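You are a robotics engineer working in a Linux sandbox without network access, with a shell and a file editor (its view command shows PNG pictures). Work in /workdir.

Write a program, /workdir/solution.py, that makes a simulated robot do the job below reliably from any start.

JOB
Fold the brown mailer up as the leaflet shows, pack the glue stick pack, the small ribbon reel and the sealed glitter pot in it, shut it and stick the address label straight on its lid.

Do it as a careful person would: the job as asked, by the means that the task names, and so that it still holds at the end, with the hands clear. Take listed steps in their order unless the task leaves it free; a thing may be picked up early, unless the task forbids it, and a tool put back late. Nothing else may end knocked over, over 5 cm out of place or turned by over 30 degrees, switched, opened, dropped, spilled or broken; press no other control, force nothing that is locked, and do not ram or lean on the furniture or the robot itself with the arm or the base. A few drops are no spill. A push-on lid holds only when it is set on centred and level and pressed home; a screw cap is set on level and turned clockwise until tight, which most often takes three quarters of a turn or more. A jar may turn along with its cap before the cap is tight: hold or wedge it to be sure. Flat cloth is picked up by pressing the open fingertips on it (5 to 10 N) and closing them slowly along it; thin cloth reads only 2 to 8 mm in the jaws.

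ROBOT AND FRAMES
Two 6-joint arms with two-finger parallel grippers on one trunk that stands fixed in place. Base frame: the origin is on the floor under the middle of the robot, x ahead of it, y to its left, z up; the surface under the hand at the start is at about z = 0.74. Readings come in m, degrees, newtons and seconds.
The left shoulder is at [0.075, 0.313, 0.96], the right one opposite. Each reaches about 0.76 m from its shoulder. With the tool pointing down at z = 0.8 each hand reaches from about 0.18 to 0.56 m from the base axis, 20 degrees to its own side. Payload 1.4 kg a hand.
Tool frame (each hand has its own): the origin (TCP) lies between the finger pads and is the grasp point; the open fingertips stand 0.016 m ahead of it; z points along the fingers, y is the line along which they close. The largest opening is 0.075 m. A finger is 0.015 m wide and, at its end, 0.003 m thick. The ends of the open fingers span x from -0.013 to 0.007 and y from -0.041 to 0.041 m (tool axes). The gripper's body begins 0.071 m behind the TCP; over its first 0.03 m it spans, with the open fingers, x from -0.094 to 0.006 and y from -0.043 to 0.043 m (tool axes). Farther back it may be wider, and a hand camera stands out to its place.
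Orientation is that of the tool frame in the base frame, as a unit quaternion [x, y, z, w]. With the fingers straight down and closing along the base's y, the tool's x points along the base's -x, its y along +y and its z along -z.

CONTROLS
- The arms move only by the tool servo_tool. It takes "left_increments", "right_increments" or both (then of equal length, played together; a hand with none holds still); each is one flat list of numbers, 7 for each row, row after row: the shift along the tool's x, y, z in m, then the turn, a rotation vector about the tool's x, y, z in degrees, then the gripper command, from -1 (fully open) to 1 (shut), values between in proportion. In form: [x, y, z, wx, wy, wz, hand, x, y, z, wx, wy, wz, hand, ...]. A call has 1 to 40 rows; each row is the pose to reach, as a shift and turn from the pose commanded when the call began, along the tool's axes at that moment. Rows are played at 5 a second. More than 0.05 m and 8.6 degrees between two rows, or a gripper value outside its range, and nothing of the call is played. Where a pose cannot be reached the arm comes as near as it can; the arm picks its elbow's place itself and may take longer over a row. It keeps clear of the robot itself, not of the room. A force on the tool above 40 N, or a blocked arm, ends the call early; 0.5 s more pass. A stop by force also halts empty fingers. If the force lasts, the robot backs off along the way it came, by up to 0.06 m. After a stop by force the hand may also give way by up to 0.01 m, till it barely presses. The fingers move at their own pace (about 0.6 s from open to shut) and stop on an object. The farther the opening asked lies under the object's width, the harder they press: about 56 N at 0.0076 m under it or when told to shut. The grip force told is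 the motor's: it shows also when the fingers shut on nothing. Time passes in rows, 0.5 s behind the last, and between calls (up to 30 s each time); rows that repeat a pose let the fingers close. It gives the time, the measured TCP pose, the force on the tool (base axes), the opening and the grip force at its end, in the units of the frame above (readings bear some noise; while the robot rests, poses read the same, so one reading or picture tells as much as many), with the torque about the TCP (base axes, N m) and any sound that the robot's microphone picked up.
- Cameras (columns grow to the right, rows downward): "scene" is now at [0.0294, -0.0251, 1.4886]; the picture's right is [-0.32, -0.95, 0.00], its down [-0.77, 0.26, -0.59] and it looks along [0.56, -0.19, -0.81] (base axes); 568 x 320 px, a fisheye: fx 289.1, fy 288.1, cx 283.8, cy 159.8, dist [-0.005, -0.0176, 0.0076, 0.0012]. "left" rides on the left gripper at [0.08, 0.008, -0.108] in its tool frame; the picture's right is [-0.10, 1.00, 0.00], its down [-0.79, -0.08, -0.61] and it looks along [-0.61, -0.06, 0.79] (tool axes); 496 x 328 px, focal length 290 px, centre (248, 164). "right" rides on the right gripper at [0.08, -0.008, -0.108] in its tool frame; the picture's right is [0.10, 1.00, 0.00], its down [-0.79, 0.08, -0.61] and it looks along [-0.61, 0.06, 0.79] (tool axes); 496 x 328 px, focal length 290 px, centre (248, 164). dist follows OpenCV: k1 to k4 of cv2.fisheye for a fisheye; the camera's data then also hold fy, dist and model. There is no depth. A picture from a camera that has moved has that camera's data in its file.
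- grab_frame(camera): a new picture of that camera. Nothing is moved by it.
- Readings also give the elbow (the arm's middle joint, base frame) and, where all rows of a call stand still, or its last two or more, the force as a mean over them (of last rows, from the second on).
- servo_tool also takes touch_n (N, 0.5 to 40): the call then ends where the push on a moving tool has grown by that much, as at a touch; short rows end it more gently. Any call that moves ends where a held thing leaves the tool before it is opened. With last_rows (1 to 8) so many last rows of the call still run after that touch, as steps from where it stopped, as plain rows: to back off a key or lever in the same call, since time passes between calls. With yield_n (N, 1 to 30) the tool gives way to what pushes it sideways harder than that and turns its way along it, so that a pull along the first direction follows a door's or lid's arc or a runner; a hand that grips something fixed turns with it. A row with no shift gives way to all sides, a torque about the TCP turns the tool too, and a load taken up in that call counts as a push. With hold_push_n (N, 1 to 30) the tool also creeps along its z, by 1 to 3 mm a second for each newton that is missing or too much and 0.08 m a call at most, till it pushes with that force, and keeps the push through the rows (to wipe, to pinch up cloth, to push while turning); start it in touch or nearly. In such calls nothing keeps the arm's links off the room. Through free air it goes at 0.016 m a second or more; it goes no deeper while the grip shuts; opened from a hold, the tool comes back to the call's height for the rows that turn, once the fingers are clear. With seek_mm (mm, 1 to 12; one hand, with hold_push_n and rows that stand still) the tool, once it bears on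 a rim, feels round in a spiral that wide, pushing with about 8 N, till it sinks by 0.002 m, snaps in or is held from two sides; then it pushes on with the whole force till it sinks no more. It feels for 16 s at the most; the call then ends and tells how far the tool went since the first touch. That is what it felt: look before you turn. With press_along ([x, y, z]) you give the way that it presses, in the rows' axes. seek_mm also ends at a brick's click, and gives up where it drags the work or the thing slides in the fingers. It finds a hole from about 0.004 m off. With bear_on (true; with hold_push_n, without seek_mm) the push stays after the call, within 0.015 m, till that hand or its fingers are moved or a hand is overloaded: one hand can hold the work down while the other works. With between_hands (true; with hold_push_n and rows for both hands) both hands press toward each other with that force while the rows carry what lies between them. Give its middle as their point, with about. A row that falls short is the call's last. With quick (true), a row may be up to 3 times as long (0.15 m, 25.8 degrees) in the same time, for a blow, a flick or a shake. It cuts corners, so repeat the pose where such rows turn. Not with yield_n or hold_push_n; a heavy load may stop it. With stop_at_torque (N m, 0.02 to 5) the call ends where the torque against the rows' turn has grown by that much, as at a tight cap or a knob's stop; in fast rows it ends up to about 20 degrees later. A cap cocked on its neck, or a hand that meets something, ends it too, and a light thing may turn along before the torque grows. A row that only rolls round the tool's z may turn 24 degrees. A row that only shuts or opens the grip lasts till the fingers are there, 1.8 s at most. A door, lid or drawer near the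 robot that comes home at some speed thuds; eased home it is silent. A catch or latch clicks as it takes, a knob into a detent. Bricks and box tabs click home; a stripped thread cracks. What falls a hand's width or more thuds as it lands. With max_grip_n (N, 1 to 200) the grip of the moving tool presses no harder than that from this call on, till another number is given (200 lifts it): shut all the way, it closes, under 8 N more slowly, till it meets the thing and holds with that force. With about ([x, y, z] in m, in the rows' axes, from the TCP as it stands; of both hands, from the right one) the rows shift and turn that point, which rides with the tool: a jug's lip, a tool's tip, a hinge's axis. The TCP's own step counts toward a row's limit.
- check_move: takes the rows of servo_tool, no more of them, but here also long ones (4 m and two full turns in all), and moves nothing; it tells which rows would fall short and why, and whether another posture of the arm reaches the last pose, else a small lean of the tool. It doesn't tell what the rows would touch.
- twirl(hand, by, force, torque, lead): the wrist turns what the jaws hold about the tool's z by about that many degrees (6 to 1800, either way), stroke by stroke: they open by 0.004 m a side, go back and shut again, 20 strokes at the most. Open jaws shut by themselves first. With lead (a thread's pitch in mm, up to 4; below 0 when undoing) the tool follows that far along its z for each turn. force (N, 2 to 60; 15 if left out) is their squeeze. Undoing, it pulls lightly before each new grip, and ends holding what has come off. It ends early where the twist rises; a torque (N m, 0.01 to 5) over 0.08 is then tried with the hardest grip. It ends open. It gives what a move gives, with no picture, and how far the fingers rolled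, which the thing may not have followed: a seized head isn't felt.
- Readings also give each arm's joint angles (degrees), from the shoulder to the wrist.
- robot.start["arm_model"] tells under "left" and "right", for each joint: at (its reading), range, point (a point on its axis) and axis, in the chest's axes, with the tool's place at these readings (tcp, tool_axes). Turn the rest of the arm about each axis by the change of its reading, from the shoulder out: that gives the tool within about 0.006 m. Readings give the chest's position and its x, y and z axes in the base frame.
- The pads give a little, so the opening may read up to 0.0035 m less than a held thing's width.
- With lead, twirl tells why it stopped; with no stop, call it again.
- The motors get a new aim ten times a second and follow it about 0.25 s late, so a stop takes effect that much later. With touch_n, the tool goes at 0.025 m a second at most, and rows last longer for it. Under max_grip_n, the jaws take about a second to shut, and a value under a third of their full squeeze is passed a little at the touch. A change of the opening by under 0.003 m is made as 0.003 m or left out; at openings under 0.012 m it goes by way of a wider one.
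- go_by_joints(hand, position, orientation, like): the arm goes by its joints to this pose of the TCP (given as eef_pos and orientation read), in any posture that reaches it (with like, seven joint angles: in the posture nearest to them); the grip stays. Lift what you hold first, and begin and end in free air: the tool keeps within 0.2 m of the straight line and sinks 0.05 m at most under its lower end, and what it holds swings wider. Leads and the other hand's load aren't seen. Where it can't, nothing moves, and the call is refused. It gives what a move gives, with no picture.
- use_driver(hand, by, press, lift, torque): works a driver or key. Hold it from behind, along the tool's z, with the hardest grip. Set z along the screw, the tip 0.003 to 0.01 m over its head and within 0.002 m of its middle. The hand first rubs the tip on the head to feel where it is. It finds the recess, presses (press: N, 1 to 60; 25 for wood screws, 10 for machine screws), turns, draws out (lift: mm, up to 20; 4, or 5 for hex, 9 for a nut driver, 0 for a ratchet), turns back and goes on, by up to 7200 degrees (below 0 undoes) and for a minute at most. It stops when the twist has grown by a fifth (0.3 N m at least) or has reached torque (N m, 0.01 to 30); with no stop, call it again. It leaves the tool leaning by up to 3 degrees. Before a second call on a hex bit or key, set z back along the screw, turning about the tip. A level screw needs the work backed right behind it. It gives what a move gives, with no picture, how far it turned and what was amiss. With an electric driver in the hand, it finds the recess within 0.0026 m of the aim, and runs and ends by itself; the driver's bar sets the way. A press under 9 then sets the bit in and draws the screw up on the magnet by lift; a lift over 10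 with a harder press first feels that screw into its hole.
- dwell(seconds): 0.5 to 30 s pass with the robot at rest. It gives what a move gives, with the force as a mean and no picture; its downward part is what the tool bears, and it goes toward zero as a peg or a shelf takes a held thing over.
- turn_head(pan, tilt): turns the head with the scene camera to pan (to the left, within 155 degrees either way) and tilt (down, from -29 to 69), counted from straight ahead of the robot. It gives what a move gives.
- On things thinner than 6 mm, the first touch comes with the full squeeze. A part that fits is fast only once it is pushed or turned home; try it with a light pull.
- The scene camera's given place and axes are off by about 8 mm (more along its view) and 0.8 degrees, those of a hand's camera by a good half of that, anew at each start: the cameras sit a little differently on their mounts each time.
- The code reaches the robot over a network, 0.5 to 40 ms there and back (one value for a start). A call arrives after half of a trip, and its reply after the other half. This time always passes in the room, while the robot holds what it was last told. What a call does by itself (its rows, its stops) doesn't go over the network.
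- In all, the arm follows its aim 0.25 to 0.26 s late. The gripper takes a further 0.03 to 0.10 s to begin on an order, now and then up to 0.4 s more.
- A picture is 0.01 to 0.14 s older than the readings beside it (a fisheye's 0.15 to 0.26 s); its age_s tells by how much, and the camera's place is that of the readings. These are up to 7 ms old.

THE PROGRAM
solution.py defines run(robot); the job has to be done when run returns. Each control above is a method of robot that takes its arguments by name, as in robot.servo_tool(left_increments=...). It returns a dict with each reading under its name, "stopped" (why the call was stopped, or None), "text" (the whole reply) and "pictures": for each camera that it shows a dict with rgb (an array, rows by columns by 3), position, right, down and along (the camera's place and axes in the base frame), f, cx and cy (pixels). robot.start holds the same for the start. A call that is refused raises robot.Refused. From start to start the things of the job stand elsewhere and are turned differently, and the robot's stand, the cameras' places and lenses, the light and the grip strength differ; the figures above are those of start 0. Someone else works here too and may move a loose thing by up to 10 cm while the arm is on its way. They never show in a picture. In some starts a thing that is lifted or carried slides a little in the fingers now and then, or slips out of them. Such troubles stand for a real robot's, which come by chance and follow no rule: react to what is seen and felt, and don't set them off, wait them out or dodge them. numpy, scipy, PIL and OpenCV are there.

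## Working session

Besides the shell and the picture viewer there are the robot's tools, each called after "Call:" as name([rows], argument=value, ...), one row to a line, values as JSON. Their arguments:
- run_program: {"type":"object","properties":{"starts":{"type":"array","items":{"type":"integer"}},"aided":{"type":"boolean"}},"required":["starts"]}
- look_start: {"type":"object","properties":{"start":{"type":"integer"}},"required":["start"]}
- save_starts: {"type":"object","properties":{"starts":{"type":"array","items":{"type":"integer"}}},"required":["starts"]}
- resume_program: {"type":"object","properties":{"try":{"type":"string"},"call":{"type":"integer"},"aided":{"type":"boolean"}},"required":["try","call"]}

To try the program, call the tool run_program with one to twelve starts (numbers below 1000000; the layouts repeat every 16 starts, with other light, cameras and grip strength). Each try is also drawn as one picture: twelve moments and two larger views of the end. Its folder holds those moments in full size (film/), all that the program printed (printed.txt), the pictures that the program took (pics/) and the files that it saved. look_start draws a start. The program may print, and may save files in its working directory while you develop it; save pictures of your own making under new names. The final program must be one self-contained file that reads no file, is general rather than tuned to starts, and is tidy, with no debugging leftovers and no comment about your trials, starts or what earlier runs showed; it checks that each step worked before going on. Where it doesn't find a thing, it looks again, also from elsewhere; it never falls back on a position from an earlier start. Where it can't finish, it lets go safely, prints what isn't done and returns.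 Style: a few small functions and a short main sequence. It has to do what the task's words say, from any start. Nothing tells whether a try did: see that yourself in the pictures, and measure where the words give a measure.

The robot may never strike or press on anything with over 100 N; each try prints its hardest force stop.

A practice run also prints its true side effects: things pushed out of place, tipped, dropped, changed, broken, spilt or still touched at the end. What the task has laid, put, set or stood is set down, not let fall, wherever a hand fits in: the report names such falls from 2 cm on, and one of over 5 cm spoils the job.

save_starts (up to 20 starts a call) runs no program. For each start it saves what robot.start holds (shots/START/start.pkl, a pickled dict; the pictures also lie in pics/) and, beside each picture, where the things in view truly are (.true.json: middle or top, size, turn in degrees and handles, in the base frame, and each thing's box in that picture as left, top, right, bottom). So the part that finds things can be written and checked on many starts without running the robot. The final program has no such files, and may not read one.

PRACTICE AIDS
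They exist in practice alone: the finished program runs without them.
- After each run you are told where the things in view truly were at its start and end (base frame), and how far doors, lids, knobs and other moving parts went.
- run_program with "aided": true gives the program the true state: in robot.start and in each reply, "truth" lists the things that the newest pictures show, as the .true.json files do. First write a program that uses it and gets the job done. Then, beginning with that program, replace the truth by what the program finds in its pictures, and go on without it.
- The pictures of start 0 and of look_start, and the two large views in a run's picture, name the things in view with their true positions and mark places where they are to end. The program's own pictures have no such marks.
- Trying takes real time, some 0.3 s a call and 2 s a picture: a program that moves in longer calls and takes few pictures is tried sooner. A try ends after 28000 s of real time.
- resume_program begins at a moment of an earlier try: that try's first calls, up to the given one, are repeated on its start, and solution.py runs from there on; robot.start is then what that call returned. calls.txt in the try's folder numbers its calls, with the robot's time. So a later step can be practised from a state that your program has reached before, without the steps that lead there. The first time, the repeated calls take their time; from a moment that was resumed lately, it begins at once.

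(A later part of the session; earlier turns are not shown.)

Call:
run_program(starts=[108,109,110,111,112,113,114,115,116,117,118,119], aided=false)

```text
start 108: the program ran to its end; ended at 1051 s after 611 calls; force stops 0; side effects: none; picture: runs/109_start108/film.png
truly, at the start (base frame, m): brown mailer middle [0.41, -0.102, 0.741], turned -108.0 degrees; glue stick pack middle [0.448, 0.138, 0.754], turned -11.0 degrees; brown mailer inside top [0.414, -0.103, 0.743], turned -108.0 degrees; small ribbon reel middle [0.347, 0.259, 0.76], turned -1.0 degrees; sealed glitter pot middle [0.562, 0.224, 0.765], turned 119.0 degrees; address label middle [0.428, -0.391, 0.815], turned -118.0 degrees; brown mailer front wall middle [0.336, -0.078, 0.741], turned to 0.0 degrees (shut 90.0, open 0.0); brown mailer right front ear middle [0.304, -0.18, 0.741], turned to -0.0 degrees (shut 90.0, open 0.0); brown mailer right outer wall middle [0.374, -0.211, 0.741], turned to -0.0 degrees (shut 90.0, open 0.0); brown mailer right wall top middle [0.365, -0.24, 0.741], turned to -0.0 degrees (shut 90.0, open 0.0); brown mailer right inner wall middle [0.355, -0.267, 0.741], turned to -0.0 degrees (shut 90.0, open 0.0); brown mailer left front ear middle [0.371, 0.024, 0.741], turned to -0.0 degrees (shut 90.0, open 0.0); brown mailer back wall middle [0.484, -0.127, 0.741], turned to -0.0 degrees (shut 90.0, open 0.0); brown mailer right back ear middle [0.449, -0.228, 0.741], turned to 0.0 degrees (shut 90.0, open 0.0); brown mailer left outer wall middle [0.446, 0.007, 0.741], turned to -0.0 degrees (shut 90.0, open 0.0); brown mailer left wall top middle [0.456, 0.035, 0.741], turned to -0.0 degrees (shut 90.0, open 0.0)
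truly, at the end (base frame, m): address label middle [0.428, -0.131, 0.794], turned -86.0 degrees; label feeder middle [0.469, -0.412, 0.777], turned -118.0 degrees; brown mailer right wall top middle [0.434, -0.193, 0.794], turned to 92.5 degrees (shut 90.0, open 0.0); order parts board middle [0.485, 0.239, 0.746], turned -107.0 degrees; brown mailer right outer wall middle [0.434, -0.196, 0.768], turned to 89.5 degrees (shut 90.0, open 0.0); brown mailer right inner wall middle [0.433, -0.189, 0.769], turned to 86.7 degrees (shut 90.0, open 0.0)
truly, parts that move: brown mailer front wall turns from 90 (shut) to 0 (open) degrees: 0 at the start, 0 to 144.5 on the way, 89.3 at the end; brown mailer right front ear turns from 90 (shut) to 0 (open) degrees: -0 at the start, -22.9 to 163.5 on the way, 89.4 at the end; brown mailer right outer wall turns from 90 (shut) to 0 (open) degrees: -0 at the start, -0.1 to 89.9 on the way, 89.5 at the end; brown mailer right wall top turns from 90 (shut) to 0 (open) degrees: -0 at the start, -0.8 to 95.1 on the way, 92.5 at the end; brown mailer right inner wall turns from 90 (shut) to 0 (open) degrees: -0 at the start, -0 to 109.6 on the way, 86.7 at the end; brown mailer left front ear turns from 90 (shut) to 0 (open) degrees: -0 at the start, -22.9 to 159.5 on the way, 89.4 at the end; brown mailer back wall turns from 90 (shut) to 0 (open) degrees: -0 at the start, -0 to 149 on the way, 91.2 at the end; brown mailer right back ear turns from 90 (shut) to 0 (open) degrees: 0 at the start, -37.2 to 140.3 on the way, 89.4 at the end

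start 109: the program ran to its end; ended at 1185 s after 690 calls; force stops 0; side effects: none; picture: runs/109_start109/film.png
truly, at the start (base frame, m): brown mailer middle [0.459, -0.019, 0.741], turned 58.0 degrees; glue stick pack middle [0.516, 0.359, 0.761], turned 117.0 degrees; brown mailer inside top [0.456, -0.017, 0.743], turned 58.0 degrees; small ribbon reel middle [0.42, 0.268, 0.761], turned 2.0 degrees; sealed glitter pot middle [0.349, 0.375, 0.765], turned 128.0 degrees; address label middle [0.439, -0.329, 0.815], turned -97.0 degrees; brown mailer left back ear middle [0.338, -0.07, 0.741], turned to 0.0 degrees (shut 90.0, open 0.0); brown mailer right lid wing middle [0.378, 0.144, 0.741], turned to 0.0 degrees (shut 90.0, open 0.0); brown mailer left lid wing middle [0.277, -0.019, 0.741], turned to 0.0 degrees (shut 90.0, open 0.0); brown mailer left wall top middle [0.383, -0.143, 0.741], turned to -0.0 degrees (shut 90.0, open 0.0); brown mailer left outer wall middle [0.399, -0.117, 0.741], turned to -0.0 degrees (shut 90.0, open 0.0); brown mailer left inner wall middle [0.367, -0.167, 0.741], turned to -0.0 degrees (shut 90.0, open 0.0); brown mailer tuck flap middle [0.266, 0.1, 0.741], turned to -0.0 degrees (shut 90.0, open 0.0); brown mailer lid middle [0.328, 0.062, 0.741], turned to -0.0 degrees (shut 90.0, open 0.0); brown mailer back wall middle [0.393, 0.022, 0.741], turned to -0.0 degrees (shut 90.0, open 0.0); brown mailer right back ear middle [0.451, 0.112, 0.741], turned to 0.0 degrees (shut 90.0, open 0.0)
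truly, at the end (base frame, m): address label middle [0.434, -0.038, 0.794], turned -88.0 degrees; order parts board middle [0.39, 0.352, 0.746], turned -73.0 degrees; label feeder middle [0.484, -0.335, 0.777], turned -97.0 degrees
truly, parts that move: brown mailer left back ear turns from 90 (shut) to 0 (open) degrees: 0 at the start, -27.9 to 147.6 on the way, 89.4 at the end; brown mailer right lid wing turns from 90 (shut) to 0 (open) degrees: 0 at the start, 0 to 172 on the way, 88.8 at the end; brown mailer left lid wing turns from 90 (shut) to 0 (open) degrees: 0 at the start, 0 to 172 on the way, 90.6 at the end; brown mailer left wall top turns from 90 (shut) to 0 (open) degrees: -0 at the start, -0.1 to 98.4 on the way, 94.8 at the end; brown mailer left outer wall turns from 90 (shut) to 0 (open) degrees: -0 at the start, -0.1 to 90.5 on the way, 89.5 at the end; brown mailer left inner wall turns from 90 (shut) to 0 (open) degrees: -0 at the start, -0.1 to 112.5 on the way, 84.5 at the end; brown mailer tuck flap turns from 90 (shut) to 0 (open) degrees: -0 at the start, -2.6 to 141.2 on the way, 88.1 at the end; brown mailer lid turns from 90 (shut) to 0 (open) degrees: -0 at the start, -70.5 to 91.5 on the way, 91.4 at the end

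start 110: the program ran to its end; ended at 1067 s after 633 calls; force stops 0; side effects: none; picture: runs/109_start110/film.png
truly, at the start (base frame, m): brown mailer middle [0.38, -0.017, 0.741], turned -87.0 degrees; glue stick pack middle [0.333, 0.278, 0.761], turned 171.0 degrees; brown mailer inside top [0.384, -0.017, 0.743], turned -87.0 degrees; small ribbon reel middle [0.367, 0.35, 0.764], turned -15.0 degrees; sealed glitter pot middle [0.476, 0.353, 0.765], turned -123.0 degrees; address label middle [0.352, -0.329, 0.815], turned -85.0 degrees; brown mailer right front ear middle [0.31, -0.128, 0.741], turned to -0.0 degrees (shut 90.0, open 0.0); brown mailer front wall middle [0.302, -0.022, 0.741], turned to 0.0 degrees (shut 90.0, open 0.0); brown mailer right outer wall middle [0.387, -0.132, 0.741], turned to -0.0 degrees (shut 90.0, open 0.0); brown mailer right wall top middle [0.388, -0.162, 0.741], turned to -0.0 degrees (shut 90.0, open 0.0); brown mailer right inner wall middle [0.39, -0.191, 0.741], turned to -0.0 degrees (shut 90.0, open 0.0); brown mailer right back ear middle [0.463, -0.12, 0.741], turned to 0.0 degrees (shut 90.0, open 0.0); brown mailer back wall middle [0.458, -0.012, 0.741], turned to -0.0 degrees (shut 90.0, open 0.0); brown mailer left front ear middle [0.297, 0.086, 0.741], turned to -0.0 degrees (shut 90.0, open 0.0); brown mailer left outer wall middle [0.373, 0.098, 0.741], turned to -0.0 degrees (shut 90.0, open 0.0); brown mailer left wall top middle [0.371, 0.128, 0.741], turned to -0.0 degrees (shut 90.0, open 0.0)
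truly, at the end (base frame, m): address label middle [0.413, -0.036, 0.794], turned -85.0 degrees; label feeder middle [0.397, -0.326, 0.777], turned -85.0 degrees; order parts board middle [0.454, 0.293, 0.746], turned -88.0 degrees
truly, parts that move: brown mailer right front ear turns from 90 (shut) to 0 (open) degrees: -0 at the start, -25.3 to 167.1 on the way, 89.4 at the end; brown mailer front wall turns from 90 (shut) to 0 (open) degrees: 0 at the start, 0 to 145.4 on the way, 89.3 at the end; brown mailer right outer wall turns from 90 (shut) to 0 (open) degrees: -0 at the start, -0.1 to 90.5 on the way, 89.5 at the end; brown mailer right wall top turns from 90 (shut) to 0 (open) degrees: -0 at the start, -0.1 to 99.1 on the way, 86.7 at the end; brown mailer right inner wall turns from 90 (shut) to 0 (open) degrees: -0 at the start, -0.5 to 111.2 on the way, 92.5 at the end; brown mailer right back ear turns from 90 (shut) to 0 (open) degrees: 0 at the start, -35.1 to 150.2 on the way, 89.4 at the end; brown mailer back wall turns from 90 (shut) to 0 (open) degrees: -0 at the start, -0 to 148.5 on the way, 91.2 at the end; brown mailer left front ear turns from 90 (shut) to 0 (open) degrees: -0 at the start, -25.3 to 170.6 on the way, 89.4 at the end

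start 111: the program ran to its end; ended at 1021 s after 604 calls; force stops 0; side effects: none; picture: runs/109_start111/film.png
truly, at the start (base frame, m): brown mailer middle [0.442, -0.064, 0.741], turned 144.0 degrees; glue stick pack middle [0.464, 0.322, 0.761], turned -142.0 degrees; brown mailer inside top [0.44, -0.067, 0.743], turned 144.0 degrees; small ribbon reel middle [0.326, 0.173, 0.764], turned 40.0 degrees; sealed glitter pot middle [0.271, 0.342, 0.759], turned -40.0 degrees; address label middle [0.339, -0.434, 0.815], turned -111.0 degrees; order parts board middle [0.36, 0.247, 0.746], turned -89.0 degrees; brown mailer right front ear middle [0.401, 0.061, 0.741], turned to -0.0 degrees (shut 90.0, open 0.0); brown mailer right lid wing middle [0.273, -0.133, 0.741], turned to 0.0 degrees (shut 90.0, open 0.0); brown mailer lid middle [0.351, -0.189, 0.741], turned to -0.0 degrees (shut 90.0, open 0.0); brown mailer right inner wall middle [0.302, 0.039, 0.741], turned to -0.0 degrees (shut 90.0, open 0.0); brown mailer right back ear middle [0.311, -0.063, 0.741], turned to 0.0 degrees (shut 90.0, open 0.0); brown mailer back wall middle [0.396, -0.127, 0.741], turned to -0.0 degrees (shut 90.0, open 0.0); brown mailer right wall top middle [0.325, 0.021, 0.741], turned to -0.0 degrees (shut 90.0, open 0.0); brown mailer tuck flap middle [0.308, -0.247, 0.741], turned to -0.0 degrees (shut 90.0, open 0.0); brown mailer right outer wall middle [0.35, 0.004, 0.741], turned to -0.0 degrees (shut 90.0, open 0.0)
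truly, at the end (base frame, m): address label middle [0.407, -0.115, 0.794], turned -87.0 degrees; label feeder middle [0.382, -0.45, 0.777], turned -111.0 degrees; order parts board middle [0.36, 0.247, 0.746], turned -89.0 degrees; brown mailer right wall top middle [0.409, -0.172, 0.795], turned to 86.0 degrees (shut 90.0, open 0.0); brown mailer right outer wall middle [0.409, -0.175, 0.768], turned to 89.5 degrees (shut 90.0, open 0.0); brown mailer right inner wall middle [0.408, -0.168, 0.769], turned to 93.2 degrees (shut 90.0, open 0.0)
truly, parts that move: brown mailer right front ear turns from 90 (shut) to 0 (open) degrees: -0 at the start, -18.7 to 164.5 on the way, 89.4 at the end; brown mailer right lid wing turns from 90 (shut) to 0 (open) degrees: 0 at the start, 0 to 172 on the way, 88.9 at the end; brown mailer lid turns from 90 (shut) to 0 (open) degrees: -0 at the start, -63.1 to 91.5 on the way, 91.5 at the end; brown mailer right inner wall turns from 90 (shut) to 0 (open) degrees: -0 at the start, -3.8 to 109.5 on the way, 93.2 at the end; brown mailer right back ear turns from 90 (shut) to 0 (open) degrees: 0 at the start, -27.8 to 150.1 on the way, 89.4 at the end; brown mailer back wall turns from 90 (shut) to 0 (open) degrees: -0 at the start, -0.1 to 146.2 on the way, 91.2 at the end; brown mailer right wall top turns from 90 (shut) to 0 (open) degrees: -0 at the start, -0 to 97.6 on the way, 86 at the end; brown mailer tuck flap turns from 90 (shut) to 0 (open) degrees: -0 at the start, -0.8 to 138.1 on the way, 88 at the end

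start 112: the program ran to its end; ended at 1091 s after 638 calls; force stops 1, the hardest at 40 N; side effects: none; picture: runs/109_start112/film.png
truly, at the start (base frame, m): brown mailer middle [0.37, -0.067, 0.741], turned -91.0 degrees; glue stick pack middle [0.353, 0.374, 0.761], turned 141.0 degrees; brown mailer inside top [0.374, -0.067, 0.743], turned -91.0 degrees; small ribbon reel middle [0.579, 0.309, 0.76], turned 126.0 degrees; sealed glitter pot middle [0.491, 0.235, 0.765], turned 174.0 degrees; address label middle [0.452, -0.402, 0.815], turned -60.0 degrees; brown mailer front wall middle [0.292, -0.066, 0.741], turned to 0.0 degrees (shut 90.0, open 0.0); brown mailer right front ear middle [0.292, -0.173, 0.741], turned to -0.0 degrees (shut 90.0, open 0.0); brown mailer right outer wall middle [0.369, -0.182, 0.741], turned to -0.0 degrees (shut 90.0, open 0.0); brown mailer right wall top middle [0.369, -0.212, 0.741], turned to -0.0 degrees (shut 90.0, open 0.0); brown mailer back wall middle [0.448, -0.068, 0.741], turned to -0.0 degrees (shut 90.0, open 0.0); brown mailer left front ear middle [0.295, 0.041, 0.741], turned to -0.0 degrees (shut 90.0, open 0.0); brown mailer right back ear middle [0.446, -0.175, 0.741], turned to 0.0 degrees (shut 90.0, open 0.0); brown mailer left outer wall middle [0.371, 0.048, 0.741], turned to -0.0 degrees (shut 90.0, open 0.0); brown mailer right inner wall middle [0.368, -0.241, 0.741], turned to -0.0 degrees (shut 90.0, open 0.0); brown mailer left wall top middle [0.372, 0.078, 0.741], turned to -0.0 degrees (shut 90.0, open 0.0)
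truly, at the end (base frame, m): address label middle [0.436, -0.059, 0.794], turned -87.0 degrees; label feeder middle [0.491, -0.379, 0.777], turned -60.0 degrees; order parts board middle [0.44, 0.295, 0.746], turned -90.0 degrees
truly, parts that move: brown mailer front wall turns from 90 (shut) to 0 (open) degrees: 0 at the start, 0 to 145.2 on the way, 89.3 at the end; brown mailer right front ear turns from 90 (shut) to 0 (open) degrees: -0 at the start, -24.9 to 161.4 on the way, 89.4 at the end; brown mailer right outer wall turns from 90 (shut) to 0 (open) degrees: -0 at the start, -0.1 to 90.4 on the way, 89.5 at the end; brown mailer right wall top turns from 90 (shut) to 0 (open) degrees: -0 at the start, -0.1 to 98.3 on the way, 86.1 at the end; brown mailer back wall turns from 90 (shut) to 0 (open) degrees: -0 at the start, -0 to 146.6 on the way, 91.2 at the end; brown mailer left front ear turns from 90 (shut) to 0 (open) degrees: -0 at the start, -24.9 to 162.1 on the way, 89.4 at the end; brown mailer right back ear turns from 90 (shut) to 0 (open) degrees: 0 at the start, -27.9 to 151.2 on the way, 89.4 at the end; brown mailer left outer wall turns from 90 (shut) to 0 (open) degrees: -0 at the start, -0.1 to 90.5 on the way, 89.5 at the end

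start 113: the program ran to its end; ended at 1067 s after 621 calls; force stops 0; side effects: none; picture: runs/109_start113/film.png
truly, at the start (base frame, m): brown mailer middle [0.471, -0.197, 0.741], turned -123.0 degrees; glue stick pack middle [0.633, 0.179, 0.761], turned -46.0 degrees; brown mailer inside top [0.474, -0.199, 0.743], turned -123.0 degrees; small ribbon reel middle [0.413, 0.123, 0.76], turned -8.0 degrees; sealed glitter pot middle [0.549, 0.278, 0.765], turned -108.0 degrees; address label middle [0.565, -0.491, 0.815], turned -65.0 degrees; brown mailer right front ear middle [0.348, -0.244, 0.741], turned to -0.0 degrees (shut 90.0, open 0.0); brown mailer front wall middle [0.405, -0.154, 0.741], turned to 0.0 degrees (shut 90.0, open 0.0); brown mailer right outer wall middle [0.408, -0.293, 0.741], turned to -0.0 degrees (shut 90.0, open 0.0); brown mailer right wall top middle [0.391, -0.318, 0.741], turned to -0.0 degrees (shut 90.0, open 0.0); brown mailer right inner wall middle [0.375, -0.342, 0.741], turned to -0.0 degrees (shut 90.0, open 0.0); brown mailer left front ear middle [0.465, -0.065, 0.741], turned to -0.0 degrees (shut 90.0, open 0.0); brown mailer right back ear middle [0.476, -0.328, 0.741], turned to 0.0 degrees (shut 90.0, open 0.0); brown mailer back wall middle [0.536, -0.239, 0.741], turned to -0.0 degrees (shut 90.0, open 0.0); brown mailer left outer wall middle [0.533, -0.1, 0.741], turned to -0.0 degrees (shut 90.0, open 0.0); brown mailer left wall top middle [0.55, -0.075, 0.741], turned to -0.0 degrees (shut 90.0, open 0.0)
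truly, at the end (base frame, m): address label middle [0.433, -0.16, 0.794], turned -94.0 degrees; brown mailer right wall top middle [0.427, -0.222, 0.795], turned to 86.6 degrees (shut 90.0, open 0.0); brown mailer right inner wall middle [0.428, -0.218, 0.769], turned to 92.6 degrees (shut 90.0, open 0.0); label feeder middle [0.606, -0.472, 0.777], turned -65.0 degrees; brown mailer front wall middle [0.38, -0.134, 0.768], turned to 89.3 degrees (shut 90.0, open 0.0)
truly, parts that move: brown mailer right front ear turns from 90 (shut) to 0 (open) degrees: -0 at the start, -27.5 to 160.5 on the way, 89.4 at the end; brown mailer front wall turns from 90 (shut) to 0 (open) degrees: 0 at the start, 0 to 146.1 on the way, 89.3 at the end; brown mailer right outer wall turns from 90 (shut) to 0 (open) degrees: -0 at the start, -0.1 to 90.5 on the way, 89.5 at the end; brown mailer right wall top turns from 90 (shut) to 0 (open) degrees: -0 at the start, -0 to 98.8 on the way, 86.6 at the end; brown mailer right inner wall turns from 90 (shut) to 0 (open) degrees: -0 at the start, -4.7 to 110 on the way, 92.6 at the end; brown mailer left front ear turns from 90 (shut) to 0 (open) degrees: -0 at the start, -27.5 to 160.1 on the way, 89.4 at the end; brown mailer right back ear turns from 90 (shut) to 0 (open) degrees: 0 at the start, -27.9 to 155.4 on the way, 89.4 at the end; brown mailer back wall turns from 90 (shut) to 0 (open) degrees: -0 at the start, -0 to 146.8 on the way, 91.2 at the end

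start 114: the program ran to its end; ended at 595 s after 337 calls; force stops 0; side effects: none; picture: runs/109_start114/film.png
truly, at the start (base frame, m): brown mailer middle [0.447, -0.11, 0.741], turned 163.0 degrees; glue stick pack middle [0.453, 0.117, 0.761], turned 0.0 degrees; brown mailer inside top [0.446, -0.114, 0.743], turned 163.0 degrees; small ribbon reel middle [0.348, 0.133, 0.764], turned 65.0 degrees; sealed glitter pot middle [0.504, 0.278, 0.76], turned 90.0 degrees; address label middle [0.395, -0.485, 0.815], turned -103.0 degrees; brown mailer right lid wing middle [0.311, -0.231, 0.741], turned to 0.0 degrees (shut 90.0, open 0.0); brown mailer right back ear middle [0.322, -0.153, 0.741], turned to 0.0 degrees (shut 90.0, open 0.0); brown mailer lid middle [0.403, -0.258, 0.741], turned to -0.0 degrees (shut 90.0, open 0.0); brown mailer back wall middle [0.425, -0.185, 0.741], turned to -0.0 degrees (shut 90.0, open 0.0); brown mailer right front ear middle [0.366, -0.006, 0.741], turned to -0.0 degrees (shut 90.0, open 0.0); brown mailer tuck flap middle [0.382, -0.328, 0.741], turned to -0.0 degrees (shut 90.0, open 0.0); brown mailer right outer wall middle [0.337, -0.077, 0.741], turned to -0.0 degrees (shut 90.0, open 0.0); brown mailer right wall top middle [0.308, -0.069, 0.741], turned to -0.0 degrees (shut 90.0, open 0.0); order parts board middle [0.436, 0.193, 0.746], turned -96.0 degrees; brown mailer right inner wall middle [0.28, -0.061, 0.741], turned to -0.0 degrees (shut 90.0, open 0.0)
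truly, at the end (base frame, m): brown mailer middle [0.215, -0.435, 0.783], turned -109.0 degrees; glue stick pack middle [0.453, 0.117, 0.761], turned 0.0 degrees; brown mailer inside top [0.219, -0.437, 0.78], turned -109.0 degrees; small ribbon reel middle [0.348, 0.133, 0.764], turned 65.0 degrees; sealed glitter pot middle [0.504, 0.278, 0.76], turned 90.0 degrees; brown mailer right front ear middle [0.189, -0.519, 0.823], turned to 82.7 degrees (shut 90.0, open 0.0); brown mailer front wall middle [0.205, -0.432, 0.841], turned to 86.0 degrees (shut 90.0, open 0.0); brown mailer right inner wall middle [0.216, -0.57, 0.815], turned to 87.8 degrees (shut 90.0, open 0.0); brown mailer right wall top middle [0.195, -0.572, 0.801], turned to -4.7 degrees (shut 90.0, open 0.0); brown mailer right outer wall middle [0.19, -0.544, 0.791], turned to 34.3 degrees (shut 90.0, open 0.0); brown mailer right back ear middle [0.226, -0.533, 0.772], turned to 80.5 degrees (shut 90.0, open 0.0); brown mailer right lid wing middle [0.298, -0.566, 0.791], turned to 1.1 degrees (shut 90.0, open 0.0); brown mailer lid middle [0.329, -0.475, 0.791], turned to 0.6 degrees (shut 90.0, open 0.0); brown mailer left front ear middle [0.247, -0.355, 0.824], turned to 84.8 degrees (shut 90.0, open 0.0); brown mailer tuck flap middle [0.389, -0.497, 0.826], turned to 0.6 degrees (shut 90.0, open 0.0); brown mailer back wall middle [0.266, -0.453, 0.754], turned to 82.1 degrees (shut 90.0, open 0.0)
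truly, parts that move: brown mailer right lid wing turns from 90 (shut) to 0 (open) degrees: 0 at the start, 0 to 5.5 on the way, 1.1 at the end; brown mailer right back ear turns from 90 (shut) to 0 (open) degrees: 0 at the start, -31.2 to 141.4 on the way, 80.5 at the end; brown mailer lid turns from 90 (shut) to 0 (open) degrees: -0 at the start, -5.4 to 5.7 on the way, 0.6 at the end; brown mailer back wall turns from 90 (shut) to 0 (open) degrees: -0 at the start, -0 to 147.6 on the way, 82.1 at the end; brown mailer right front ear turns from 90 (shut) to 0 (open) degrees: -0 at the start, -20.6 to 165.8 on the way, 82.7 at the end; brown mailer tuck flap turns from 90 (shut) to 0 (open) degrees: -0 at the start, -1.1 to 3.2 on the way, 0.6 at the end; brown mailer right outer wall turns from 90 (shut) to 0 (open) degrees: -0 at the start, -0.1 to 89.7 on the way, 34.3 at the end; brown mailer right wall top turns from 90 (shut) to 0 (open) degrees: -0 at the start, -21 to 94.7 on the way, -4.7 at the end
Gave up because the mailer is not to be seen. Not done: rolling the right wall, starting the left wall, rolling the left wall, folding the right wing, folding the left wing, folding the tuck flap, packing the glue stick pack, packing the ribbon reel, packing the glitter pot, shutting the lid, sticking the label on

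start 115: the program ran to its end; ended at 1184 s after 682 calls; force stops 0; side effects: none; picture: runs/109_start115/film.png
truly, at the start (base frame, m): brown mailer middle [0.501, -0.127, 0.741], turned -15.0 degrees; glue stick pack middle [0.599, 0.299, 0.761], turned 120.0 degrees; brown mailer inside top [0.502, -0.123, 0.743], turned -15.0 degrees; small ribbon reel middle [0.427, 0.323, 0.764], turned -173.0 degrees; sealed glitter pot middle [0.367, 0.205, 0.765], turned -139.0 degrees; address label middle [0.436, -0.366, 0.815], turned -110.0 degrees; brown mailer left inner wall middle [0.333, -0.082, 0.741], turned to -0.0 degrees (shut 90.0, open 0.0); brown mailer left wall top middle [0.361, -0.09, 0.741], turned to -0.0 degrees (shut 90.0, open 0.0); brown mailer left outer wall middle [0.39, -0.097, 0.741], turned to -0.0 degrees (shut 90.0, open 0.0); brown mailer left front ear middle [0.378, -0.173, 0.741], turned to -0.0 degrees (shut 90.0, open 0.0); brown mailer left back ear middle [0.417, -0.025, 0.741], turned to 0.0 degrees (shut 90.0, open 0.0); brown mailer front wall middle [0.481, -0.202, 0.741], turned to 0.0 degrees (shut 90.0, open 0.0); brown mailer left lid wing middle [0.448, 0.048, 0.741], turned to 0.0 degrees (shut 90.0, open 0.0); brown mailer back wall middle [0.521, -0.051, 0.741], turned to -0.0 degrees (shut 90.0, open 0.0); brown mailer lid middle [0.541, 0.023, 0.741], turned to -0.0 degrees (shut 90.0, open 0.0); label feeder middle [0.479, -0.381, 0.777], turned -110.0 degrees
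truly, at the end (base frame, m): address label middle [0.419, -0.079, 0.794], turned -89.0 degrees; label feeder middle [0.479, -0.381, 0.777], turned -110.0 degrees; order parts board middle [0.482, 0.252, 0.746], turned -92.0 degrees
truly, parts that move: brown mailer left inner wall turns from 90 (shut) to 0 (open) degrees: -0 at the start, -0 to 111.4 on the way, 84.5 at the end; brown mailer left wall top turns from 90 (shut) to 0 (open) degrees: -0 at the start, -0.1 to 99.4 on the way, 94.7 at the end; brown mailer left outer wall turns from 90 (shut) to 0 (open) degrees: -0 at the start, -0.1 to 90.5 on the way, 89.5 at the end; brown mailer left front ear turns from 90 (shut) to 0 (open) degrees: -0 at the start, -27.9 to 156.5 on the way, 89.4 at the end; brown mailer left back ear turns from 90 (shut) to 0 (open) degrees: 0 at the start, -27.9 to 154.1 on the way, 89.4 at the end; brown mailer front wall turns from 90 (shut) to 0 (open) degrees: 0 at the start, -0.1 to 146.7 on the way, 89.3 at the end; brown mailer left lid wing turns from 90 (shut) to 0 (open) degrees: 0 at the start, -0.1 to 172 on the way, 90.5 at the end; brown mailer back wall turns from 90 (shut) to 0 (open) degrees: -0 at the start, -0 to 146.9 on the way, 91.2 at the end

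start 116: the program ran to its end; ended at 1154 s after 657 calls; force stops 0; side effects: none; picture: runs/109_start116/film.png
truly, at the start (base frame, m): brown mailer middle [0.392, -0.023, 0.741], turned 8.0 degrees; glue stick pack middle [0.285, 0.384, 0.761], turned 71.0 degrees; brown mailer inside top [0.392, -0.019, 0.743], turned 8.0 degrees; small ribbon reel middle [0.352, 0.276, 0.764], turned -121.0 degrees; sealed glitter pot middle [0.372, 0.421, 0.765], turned -106.0 degrees; brown mailer left outer wall middle [0.279, -0.039, 0.741], turned to -0.0 degrees (shut 90.0, open 0.0); brown mailer left wall top middle [0.249, -0.043, 0.741], turned to -0.0 degrees (shut 90.0, open 0.0); brown mailer left inner wall middle [0.22, -0.047, 0.741], turned to -0.0 degrees (shut 90.0, open 0.0); brown mailer left back ear middle [0.276, 0.038, 0.741], turned to 0.0 degrees (shut 90.0, open 0.0); order parts board middle [0.388, 0.352, 0.746], turned -79.0 degrees; brown mailer tuck flap middle [0.361, 0.202, 0.741], turned to -0.0 degrees (shut 90.0, open 0.0); brown mailer left front ear middle [0.297, -0.114, 0.741], turned to -0.0 degrees (shut 90.0, open 0.0); brown mailer back wall middle [0.382, 0.054, 0.741], turned to -0.0 degrees (shut 90.0, open 0.0); brown mailer left lid wing middle [0.276, 0.117, 0.741], turned to 0.0 degrees (shut 90.0, open 0.0); brown mailer front wall middle [0.403, -0.1, 0.741], turned to 0.0 degrees (shut 90.0, open 0.0); brown mailer lid middle [0.371, 0.13, 0.741], turned to -0.0 degrees (shut 90.0, open 0.0)
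truly, at the end (base frame, m): address label middle [0.43, -0.03, 0.794], turned -87.0 degrees; label feeder middle [0.361, -0.354, 0.777], turned -59.0 degrees; order parts board middle [0.388, 0.352, 0.746], turned -79.0 degrees
truly, parts that move: brown mailer left outer wall turns from 90 (shut) to 0 (open) degrees: -0 at the start, -0.1 to 90.5 on the way, 89.5 at the end; brown mailer left wall top turns from 90 (shut) to 0 (open) degrees: -0 at the start, -0.1 to 99.4 on the way, 94.7 at the end; brown mailer left inner wall turns from 90 (shut) to 0 (open) degrees: -0 at the start, -0 to 111 on the way, 84.5 at the end; brown mailer left back ear turns from 90 (shut) to 0 (open) degrees: 0 at the start, -28.2 to 148.6 on the way, 89.4 at the end; brown mailer tuck flap turns from 90 (shut) to 0 (open) degrees: -0 at the start, -1.5 to 139.9 on the way, 88.1 at the end; brown mailer left front ear turns from 90 (shut) to 0 (open) degrees: -0 at the start, -30.2 to 163.8 on the way, 89.4 at the end; brown mailer back wall turns from 90 (shut) to 0 (open) degrees: -0 at the start, -0 to 147 on the way, 91.2 at the end; brown mailer left lid wing turns from 90 (shut) to 0 (open) degrees: 0 at the start, 0 to 172 on the way, 90.7 at the end

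start 117: the program ran to its end; ended at 1155 s after 673 calls; force stops 0; side effects: none; picture: runs/109_start117/film.png
truly, at the start (base frame, m): brown mailer middle [0.433, -0.063, 0.741], turned 133.0 degrees; glue stick pack middle [0.402, 0.225, 0.761], turned -56.0 degrees; brown mailer inside top [0.43, -0.065, 0.743], turned 133.0 degrees; small ribbon reel middle [0.309, 0.156, 0.761], turned -132.0 degrees; sealed glitter pot middle [0.333, 0.304, 0.765], turned -148.0 degrees; address label middle [0.361, -0.404, 0.815], turned -75.0 degrees; order parts board middle [0.359, 0.231, 0.746], turned -113.0 degrees; brown mailer right inner wall middle [0.314, 0.064, 0.741], turned to -0.0 degrees (shut 90.0, open 0.0); brown mailer right front ear middle [0.416, 0.068, 0.741], turned to -0.0 degrees (shut 90.0, open 0.0); brown mailer right wall top middle [0.334, 0.043, 0.741], turned to -0.0 degrees (shut 90.0, open 0.0); brown mailer right outer wall middle [0.355, 0.021, 0.741], turned to -0.0 degrees (shut 90.0, open 0.0); label feeder middle [0.405, -0.391, 0.777], turned -75.0 degrees; brown mailer right back ear middle [0.304, -0.037, 0.741], turned to 0.0 degrees (shut 90.0, open 0.0); brown mailer front wall middle [0.49, -0.01, 0.741], turned to 0.0 degrees (shut 90.0, open 0.0); brown mailer back wall middle [0.376, -0.116, 0.741], turned to -0.0 degrees (shut 90.0, open 0.0); brown mailer right lid wing middle [0.254, -0.099, 0.741], turned to 0.0 degrees (shut 90.0, open 0.0)
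truly, at the end (base frame, m): address label middle [0.431, -0.115, 0.794], turned -87.0 degrees; label feeder middle [0.405, -0.391, 0.777], turned -75.0 degrees; order parts board middle [0.359, 0.228, 0.746], turned -112.0 degrees; brown mailer right wall top middle [0.435, -0.179, 0.795], turned to 85.5 degrees (shut 90.0, open 0.0); brown mailer right outer wall middle [0.436, -0.183, 0.768], turned to 89.5 degrees (shut 90.0, open 0.0); brown mailer right inner wall middle [0.435, -0.175, 0.769], turned to 93.7 degrees (shut 90.0, open 0.0)
truly, parts that move: brown mailer right inner wall turns from 90 (shut) to 0 (open) degrees: -0 at the start, -0 to 112.5 on the way, 93.7 at the end; brown mailer right front ear turns from 90 (shut) to 0 (open) degrees: -0 at the start, -22 to 161.3 on the way, 89.4 at the end; brown mailer right wall top turns from 90 (shut) to 0 (open) degrees: -0 at the start, -0 to 97.5 on the way, 85.5 at the end; brown mailer right outer wall turns from 90 (shut) to 0 (open) degrees: -0 at the start, -0.1 to 90.5 on the way, 89.5 at the end; brown mailer right back ear turns from 90 (shut) to 0 (open) degrees: 0 at the start, -27.9 to 154.3 on the way, 89.4 at the end; brown mailer front wall turns from 90 (shut) to 0 (open) degrees: 0 at the start, -0.1 to 144.2 on the way, 89.3 at the end; brown mailer back wall turns from 90 (shut) to 0 (open) degrees: -0 at the start, -0 to 146.7 on the way, 91.2 at the end; brown mailer right lid wing turns from 90 (shut) to 0 (open) degrees: 0 at the start, 0 to 172 on the way, 88.9 at the end

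start 118: the program ran to its end; ended at 1124 s after 668 calls; force stops 2, the hardest at 40 N; side effects: none; picture: runs/109_start118/film.png
truly, at the start (base frame, m): brown mailer middle [0.35, 0.023, 0.741], turned -157.0 degrees; glue stick pack middle [0.328, 0.303, 0.76], turned -124.0 degrees; brown mailer inside top [0.351, 0.02, 0.743], turned -157.0 degrees; small ribbon reel middle [0.437, 0.34, 0.764], turned 0.0 degrees; sealed glitter pot middle [0.318, 0.482, 0.76], turned -146.0 degrees; address label middle [0.319, -0.298, 0.815], turned -94.0 degrees; brown mailer right outer wall middle [0.244, -0.021, 0.741], turned to -0.0 degrees (shut 90.0, open 0.0); brown mailer right wall top middle [0.216, -0.033, 0.741], turned to -0.0 degrees (shut 90.0, open 0.0); brown mailer right front ear middle [0.221, 0.052, 0.741], turned to -0.0 degrees (shut 90.0, open 0.0); brown mailer right back ear middle [0.281, -0.089, 0.741], turned to 0.0 degrees (shut 90.0, open 0.0); brown mailer right inner wall middle [0.19, -0.044, 0.741], turned to -0.0 degrees (shut 90.0, open 0.0); brown mailer front wall middle [0.32, 0.095, 0.741], turned to 0.0 degrees (shut 90.0, open 0.0); brown mailer back wall middle [0.38, -0.049, 0.741], turned to -0.0 degrees (shut 90.0, open 0.0); brown mailer right lid wing middle [0.322, -0.157, 0.741], turned to 0.0 degrees (shut 90.0, open 0.0); order parts board middle [0.401, 0.399, 0.746], turned -83.0 degrees; brown mailer lid middle [0.41, -0.119, 0.741], turned to -0.0 degrees (shut 90.0, open 0.0)
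truly, at the end (base frame, m): address label middle [0.428, 0.021, 0.794], turned -88.0 degrees; order parts board middle [0.402, 0.399, 0.746], turned -83.0 degrees; label feeder middle [0.364, -0.302, 0.777], turned -94.0 degrees
truly, parts that move: brown mailer right outer wall turns from 90 (shut) to 0 (open) degrees: -0 at the start, -0.1 to 90.5 on the way, 89.5 at the end; brown mailer right wall top turns from 90 (shut) to 0 (open) degrees: -0 at the start, -0 to 98.8 on the way, 86.4 at the end; brown mailer right front ear turns from 90 (shut) to 0 (open) degrees: -0 at the start, -27.9 to 166.3 on the way, 89.4 at the end; brown mailer right back ear turns from 90 (shut) to 0 (open) degrees: 0 at the start, -29.7 to 151.6 on the way, 89.4 at the end; brown mailer right inner wall turns from 90 (shut) to 0 (open) degrees: -0 at the start, -0 to 112.2 on the way, 92.8 at the end; brown mailer front wall turns from 90 (shut) to 0 (open) degrees: 0 at the start, -0.3 to 146.8 on the way, 89.3 at the end; brown mailer back wall turns from 90 (shut) to 0 (open) degrees: -0 at the start, -0 to 147.3 on the way, 91.2 at the end; brown mailer right lid wing turns from 90 (shut) to 0 (open) degrees: 0 at the start, 0 to 172 on the way, 88.8 at the end

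start 119: the program ran to its end; ended at 1107 s after 641 calls; force stops 1, the hardest at 40 N; side effects: none; picture: runs/109_start119/film.png
truly, at the start (base frame, m): brown mailer middle [0.453, -0.046, 0.741], turned 117.0 degrees; glue stick pack middle [0.464, 0.342, 0.761], turned 144.0 degrees; brown mailer inside top [0.449, -0.048, 0.743], turned 117.0 degrees; small ribbon reel middle [0.378, 0.214, 0.76], turned -48.0 degrees; sealed glitter pot middle [0.355, 0.373, 0.765], turned 120.0 degrees; address label middle [0.411, -0.413, 0.815], turned -74.0 degrees; order parts board middle [0.414, 0.307, 0.746], turned -88.0 degrees; brown mailer right inner wall middle [0.374, 0.109, 0.741], turned to 0.0 degrees (shut 90.0, open 0.0); brown mailer right wall top middle [0.387, 0.083, 0.741], turned to -0.0 degrees (shut 90.0, open 0.0); label feeder middle [0.454, -0.401, 0.777], turned -74.0 degrees; brown mailer right outer wall middle [0.4, 0.056, 0.741], turned to -0.0 degrees (shut 90.0, open 0.0); brown mailer right front ear middle [0.472, 0.084, 0.741], turned to -0.0 degrees (shut 90.0, open 0.0); brown mailer right back ear middle [0.336, 0.014, 0.741], turned to 0.0 degrees (shut 90.0, open 0.0); brown mailer right lid wing middle [0.271, -0.032, 0.741], turned to 0.0 degrees (shut 90.0, open 0.0); brown mailer left lid wing middle [0.359, -0.203, 0.741], turned to 0.0 degrees (shut 90.0, open 0.0); brown mailer front wall middle [0.522, -0.011, 0.741], turned to 0.0 degrees (shut 90.0, open 0.0)
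truly, at the end (base frame, m): address label middle [0.422, -0.086, 0.794], turned -85.0 degrees; label feeder middle [0.454, -0.401, 0.777], turned -74.0 degrees; order parts board middle [0.414, 0.308, 0.746], turned -88.0 degrees
truly, parts that move: brown mailer right inner wall turns from 90 (shut) to 0 (open) degrees: 0 at the start, 0 to 111.7 on the way, 93.1 at the end; brown mailer right wall top turns from 90 (shut) to 0 (open) degrees: -0 at the start, -0 to 97.8 on the way, 86.1 at the end; brown mailer right outer wall turns from 90 (shut) to 0 (open) degrees: -0 at the start, -0.1 to 90.4 on the way, 89.5 at the end; brown mailer right front ear turns from 90 (shut) to 0 (open) degrees: -0 at the start, -24.6 to 163.1 on the way, 89.4 at the end; brown mailer right back ear turns from 90 (shut) to 0 (open) degrees: 0 at the start, -27.9 to 149.9 on the way, 89.4 at the end; brown mailer right lid wing turns from 90 (shut) to 0 (open) degrees: 0 at the start, 0 to 172 on the way, 88.8 at the end; brown mailer left lid wing turns from 90 (shut) to 0 (open) degrees: 0 at the start, 0 to 172 on the way, 90.8 at the end; brown mailer front wall turns from 90 (shut) to 0 (open) degrees: 0 at the start, -0.1 to 145.1 on the way, 89.3 at the end
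```

View /workdir/runs/109_start114/film.png

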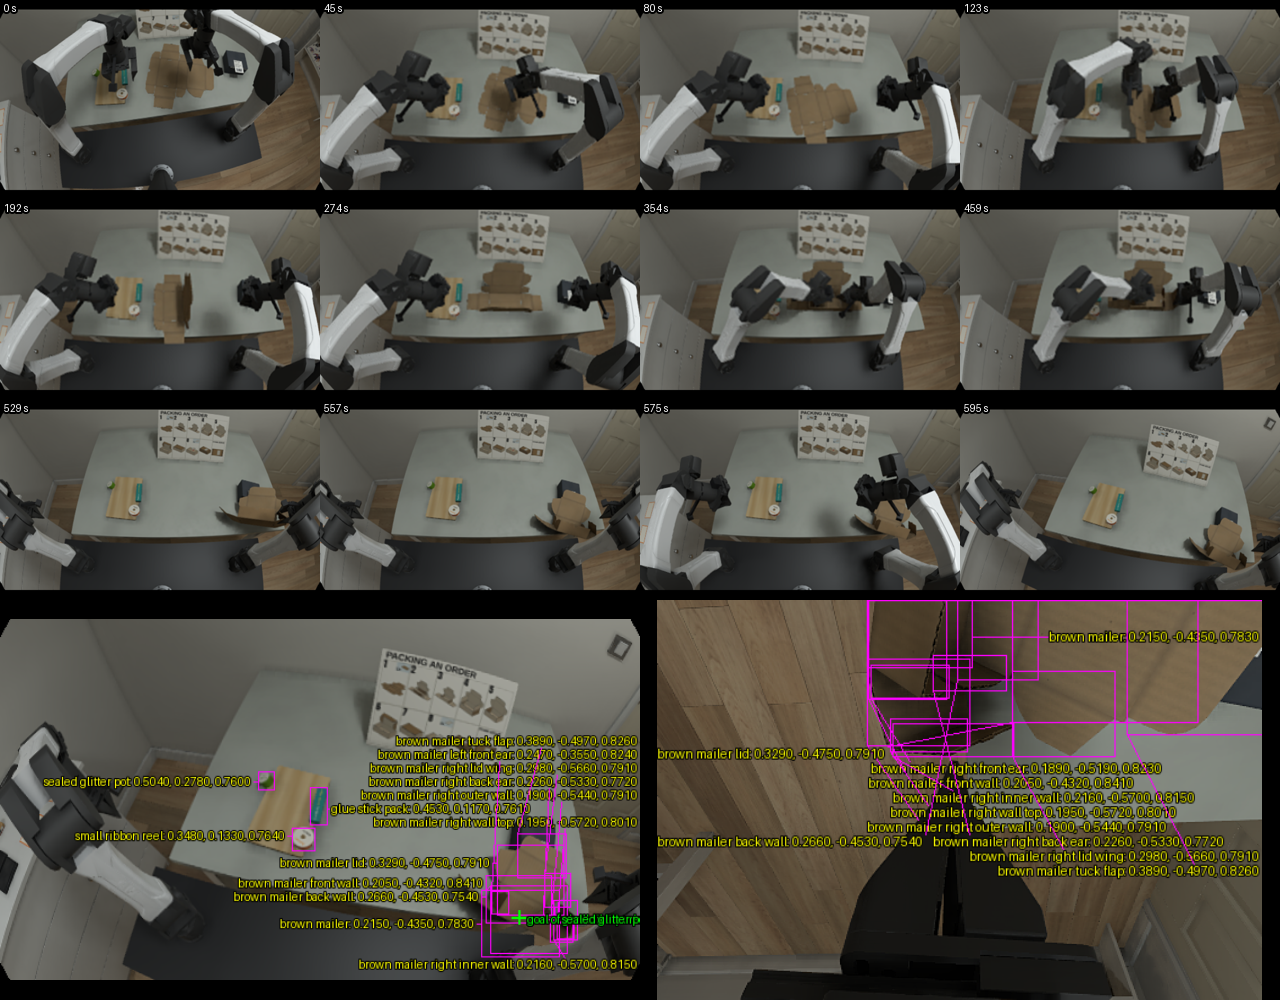

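```bash
cd /workdir && cp solution.py solution_109.py && cat src/75_sides.py && grep -n "def retreat" -A22 src/*.py && ls runs/109_start114/pics/*.png | xargs -n1 basename | tr '\n' ' ' | tail -c 1400; sed -n 235,337p runs/109_start114/calls.txt | awk '{printf "%s:%s:%s ", $1,$2,substr($4,1,2)}'
```

```text
# ---------------------------------------------------------------- rolling the side walls

def jaws(mailer, inner, outer, push=(0, 0), v=-11, forward=29):
    """The way that puts the two fingertips at these places (u, w, in mm) and pushes with this force (u, w)."""
    (u, w), (du, dw) = np.add(inner, outer) / 2000, np.subtract(outer, inner)
    return Way(mailer.at(u, v / 1000, w), mailer.tool(np.degrees(np.arctan2(-dw, du)), -forward, 270), np.hypot(du, dw) / 1000,
               push[0] * mailer.u + push[1] * Z, 0.01)


def start_side(rig, hand):
    """Hold a side wall down and tip the mailer toward it by the front wall, which leaves the side standing off the table."""
    mailer, lifter, hinge = rig.mailer(hand), OTHER[hand], Hinge(rig, f'{hand} outer')
    hold = touching(mailer.at(0.13, -0.025, 0.003), mailer.tool(25, -32, 270))
    turns = [spin(angle * np.cross(Z, mailer.u)) for angle in np.linspace(0, 40, 6)]
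    for lean in 40, 47:
        tip, R = mailer.at(-0.045, -0.0515, 0.033), mailer.tool(-lean, 0, 180)
        ways = [Way(hinge.point + turn @ (tip - hinge.point), turn @ R, step=0.015) for turn in turns]
        if rig.reaches(lifter, ways):
            break
    beside = ways[0]._replace(opening=0.035)
    rig.arrive({hand: [raised(hold, 0.09), raised(hold, 0.012)], lifter: [raised(beside, 0.07), beside]})
    press(rig, hand, hold, 15)
    if rig.grip(lifter, 0) < 0.001:
        raise Trouble('the front wall was missed')
    rig.move({lifter: [way._replace(force=Z) for way in ways]})
    rig.wait(10)
    rig.move({lifter: ways[:2:-1]})
    let_go(rig, {hand: hold})
    rig.move({lifter: ways[2::-1]})
    rig.grip(lifter, beside.opening)
    let_go(rig, {lifter: beside}, 0.07)
    rig.known.expect(hinge.crease, 23, 5)


def raise_side(rig, hand):
    """Put a pad under the edge of the side wall and lift it nearly upright."""
    over = lambda mailer: Way(mailer.at(0.176, -0.02, 0.012), mailer.tool(8, -20, 270), 0.06)
    rig.arrive({hand: [raised(over(rig.mailer(hand)), 0.09)]})
    rig.glance(hand)
    mailer, hinge = rig.mailer(hand), Hinge(rig, f'{hand} outer', -0.02)

    def way(angle, lean, opening, newtons=1.5):
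        R, normal = mailer.tool(lean, -20, 270), hinge.along(angle + 90)
        pad = hinge.point + 0.092 * hinge.along(angle) - (HALF_CARD + 0.0165 * np.tan(np.radians(max(0, 90 - lean - angle)))) * normal
        return Way(pad - opening / 2 * hinge.outer(R), R, opening, newtons * normal, 0.012)

    rig.arrive({hand: [raised(over(mailer), 0.012)]})
    rig.move({hand: [way(22, 22, 0.06, 0), way(30, 32, 0.055), way(45, 35, 0.045), way(60, 25, 0.035), way(78, 5, 0.03), way(60, 25, 0.03, 0.5)]})


def crease_top(rig, hand):
    """Take the inner wall up to the outer one between the jaws, and bend the stiff crease there alone."""
    mailer, hinge = rig.mailer(hand), Hinge(rig, f'{hand} outer', -0.024)

    def way(outer, top, depth, opening=0., newtons=0.):
        tip = hinge.point + 0.053 * hinge.along(outer) + depth * hinge.along(outer + top)
        return Way(tip, mailer.tool(90 - outer - top, -20, 270), opening, newtons * hinge.along(outer + 90), 0.01)

    deep = way(52, 2, 0.0025, 0.03)
    rig.move({hand: [way(52, 4, 0.03, 0.03), deep]})
    bear(rig, hand, deep, -hinge.along(54))
    if rig.grip(hand, 0) < 0.001:
        raise Trouble('the side wall was missed')
    for outer, top, n in (41, 20, -1.5), (28, 45, -2.5), (14, 78, -2.5):
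        rig.move({hand: [way(outer, top, 0.003, 0, n)]})
    rig.move({hand: [way(40, 42, 0.003)]})
    rig.grip(hand, 0.025)
    rig.arrive({hand: [way(40, 42, 0.07, 0.025)]})
    rig.known.expect(f'{hand} outer', 40, 5)
    rig.known.expect(f'{hand} top', 42, 3)


def roll_side(rig, hand):
    """Lead the inner wall over the ears and down, till its foot is between the jaws."""
    mailer = rig.mailer(hand)
    way = lambda *args: jaws(mailer, *args)
    first = way((186, 48), (195, 44))
    rig.arrive({hand: [raised(first, 0.065), first]})
    rig.move({hand: [way((160, 57), (170, 52)), way((135, 74), (153, 66)), way((108, 80), (140, 60), (-1, -0.5)), way((84, 68), (142, 26), (-1, -2))]})
    for step in (way((68, 70), (107, 36), (-2, -2)), way((54, 68), (91, 38), (-3, -2)), way((49, 52), (91, 30), (-1, -4)),
                 way((49, 30), (91, 22), (0, -3.5)), way((49, 14), (91, 14), (0, -2))):
        rig.move({hand: [step]})
        if (rig.pose(hand)[0] - step.tip) @ mailer.u > 0.02:
            raise Trouble('the side wall jammed')


def seat_tab(rig, hand):
    """Pinch the inner wall's foot to the outer wall, then draw it down so that its tab enters the slot. Tells where the wall stands."""
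    mailer = rig.mailer(hand)
    way = lambda *args: jaws(mailer, *args)
    for push in (6, -7), (7, -9), (5, -11):
        shut, drawn = way((81, 15), (91, 15))._replace(opening=0.), way((81, 13), (97, 13), push)
        step_through(rig, hand, [way((60, 14), (91, 14)), shut])
        if rig.width(hand) > 0.018:
            raise Trouble('the inner wall did not fold down')
        wall = (rig.pose(hand)[0] - mailer.origin) @ mailer.u - 0.001
        step_through(rig, hand, [drawn._replace(opening=0.), drawn, way((77, 11), (93, 11))])
        if rig.clicks:
            break
    last = way((72, 11), (98, 11))
    rig.grip(hand, last.opening)
    rig.arrive({hand: [backed(last, 0.075)]})
    return wall


def click_tab(rig, hand, wall):
    mailer = rig.mailer(hand)
    top = touching(mailer.at(wall - 0.001, -0.005, 0.058), mailer.tool(0, -29, 270))
    rig.arrive({hand: [raised(top, 0.025), raised(top, 0.012)]})
    press(rig, hand, top, 9)
    let_go(rig, {hand: top}, 0.04)
src/50_rig.py:256:def retreat(rig, *hands):
src/50_rig.py-257-    """Let go of any card, and draw the hands back along their fingers; one that holds the mailer down goes last."""
src/50_rig.py-258-    for hand in sorted(hands, key=lambda hand: -rig.last[hand].force[2]):
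src/50_rig.py-259-        if rig.width(hand) > 0.001 and hand not in rig.load:
src/50_rig.py-260-            rig.grip(hand, min(OPEN, max(rig.width(hand), 0.01) + 0.02), max_grip_n=200)
src/50_rig.py-261-        here = Way(*rig.pose(hand), rig.opening[hand], step=0.02)
src/50_rig.py-262-        if here.tip[2] < 0.97:
src/50_rig.py-263-            away = [way for way in (backed(here, 0.08), raised(here, 0.06), backed(here, 0.03)) if rig.reaches(hand, [way], 1)]
src/50_rig.py-264-            rig.arrive({hand: [here] + away[:1]})
src/50_rig.py-265-
src/50_rig.py-266-
src/50_rig.py-267-def find_mailer(rig, yaws):
src/50_rig.py-268-    """Search the table for the mailer, turned to one of these yaws."""
src/50_rig.py-269-    for pan, tilt in (0, 62), (-12, 58), (12, 58):
src/50_rig.py-270-        rig.turn_head(pan, tilt)
src/50_rig.py-271-        view = rig.view('scene')
src/50_rig.py-272-        for _ in range(2):
src/50_rig.py-273-            rig.known.reset(POSE, search_pose(rig.known.state, view, yaws)[POSE], (0.008, 0.008, 3))
src/50_rig.py-274-        if rig.known.take_in(view):
src/50_rig.py-275-            return view
src/50_rig.py-276-    raise Trouble('the mailer is not to be seen')
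src/50_rig.py-277-
src/50_rig.py-278-
000_left.png 000_right.png 000_scene.png 006_scene.png 011_left.png 014_left.png 018_left.png 021_left.png 026_left.png 032_right.png 036_right.png 040_right.png 043_right.png 047_right.png 053_scene.png 054_left.png 055_right.png 068_scene.png 080_scene.png 115_scene.png 116_left.png 117_right.png 121_scene.png 135_scene.png 136_left.png 137_right.png 148_scene.png 149_left.png 150_right.png 153_scene.png 154_left.png 155_right.png 182_scene.png 183_left.png 184_right.png 210_scene.png 211_left.png 212_right.png 239_scene.png 240_left.png 241_right.png 259_scene.png 260_left.png 261_right.png 267_right.png 317_scene.png 318_left.png 319_right.png 322_scene.png 325_scene.png 328_scene.png 339_scene.png 340_left.png 341_right.png 344_scene.png 347_scene.png 350_scene.png 359_scene.png 360_left.png 361_right.png 364_scene.png 367_scene.png 370_scene.png 235:454.6:se 236:455.3:se 237:456.0:se 238:457.0:se 239:457.9:se 240:458.8:se 241:459.9:se 242:461.2:se 243:462.2:se 244:464.1:se 245:465.1:dw 246:468.2:se 247:469.3:dw 248:471.4:se 249:472.4:dw 250:474.4:se 251:476.6:se 252:477.6:dw 253:478.7:se 254:479.7:dw 255:480.8:dw 256:483.3:se 257:484.3:dw 258:485.8:se 259:487.8:se 260:488.8:dw 261:493.3:se 262:494.3:dw 263:497.5:se 264:498.6:se 265:500.0:se 266:501.1:se 267:502.8:se 268:504.3:se 269:505.6:se 270:508.9:se 271:509.8:se 272:511.6:se 273:512.6:dw 274:514.1:se 275:515.2:dw 276:518.8:se 277:519.8:dw 278:519.8:gr 279:519.9:gr 280:519.9:gr 281:527.5:se 282:528.5:dw 283:528.5:gr 284:530.1:tu 285:531.1:dw 286:531.2:gr 287:532.9:tu 288:533.9:dw 289:533.9:gr 290:535.2:se 291:536.3:dw 292:537.2:se 293:538.1:se 294:539.1:dw 295:540.1:dw 296:545.9:se 297:546.9:dw 298:548.1:tu 299:549.1:dw 300:549.1:gr 301:549.1:gr 302:549.1:gr 303:556.4:se 304:557.4:dw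 305:557.4:gr 306:559.0:tu 307:560.0:dw 308:560.0:gr 309:561.7:tu 310:562.7:dw 311:562.7:gr 312:564.0:se 313:565.0:dw 314:566.0:se 315:567.0:dw 316:572.0:se 317:573.0:dw 318:574.1:tu 319:575.1:dw 320:575.1:gr 321:575.2:gr 322:575.2:gr 323:582.5:se 324:583.5:dw 325:583.5:gr 326:585.0:tu 327:586.0:dw 328:586.1:gr 329:587.7:tu 330:588.7:dw 331:588.8:gr 332:590.1:se 333:591.1:dw 334:592.0:se 335:593.0:dw 336:594.2:se 337:595.3:dw 
```

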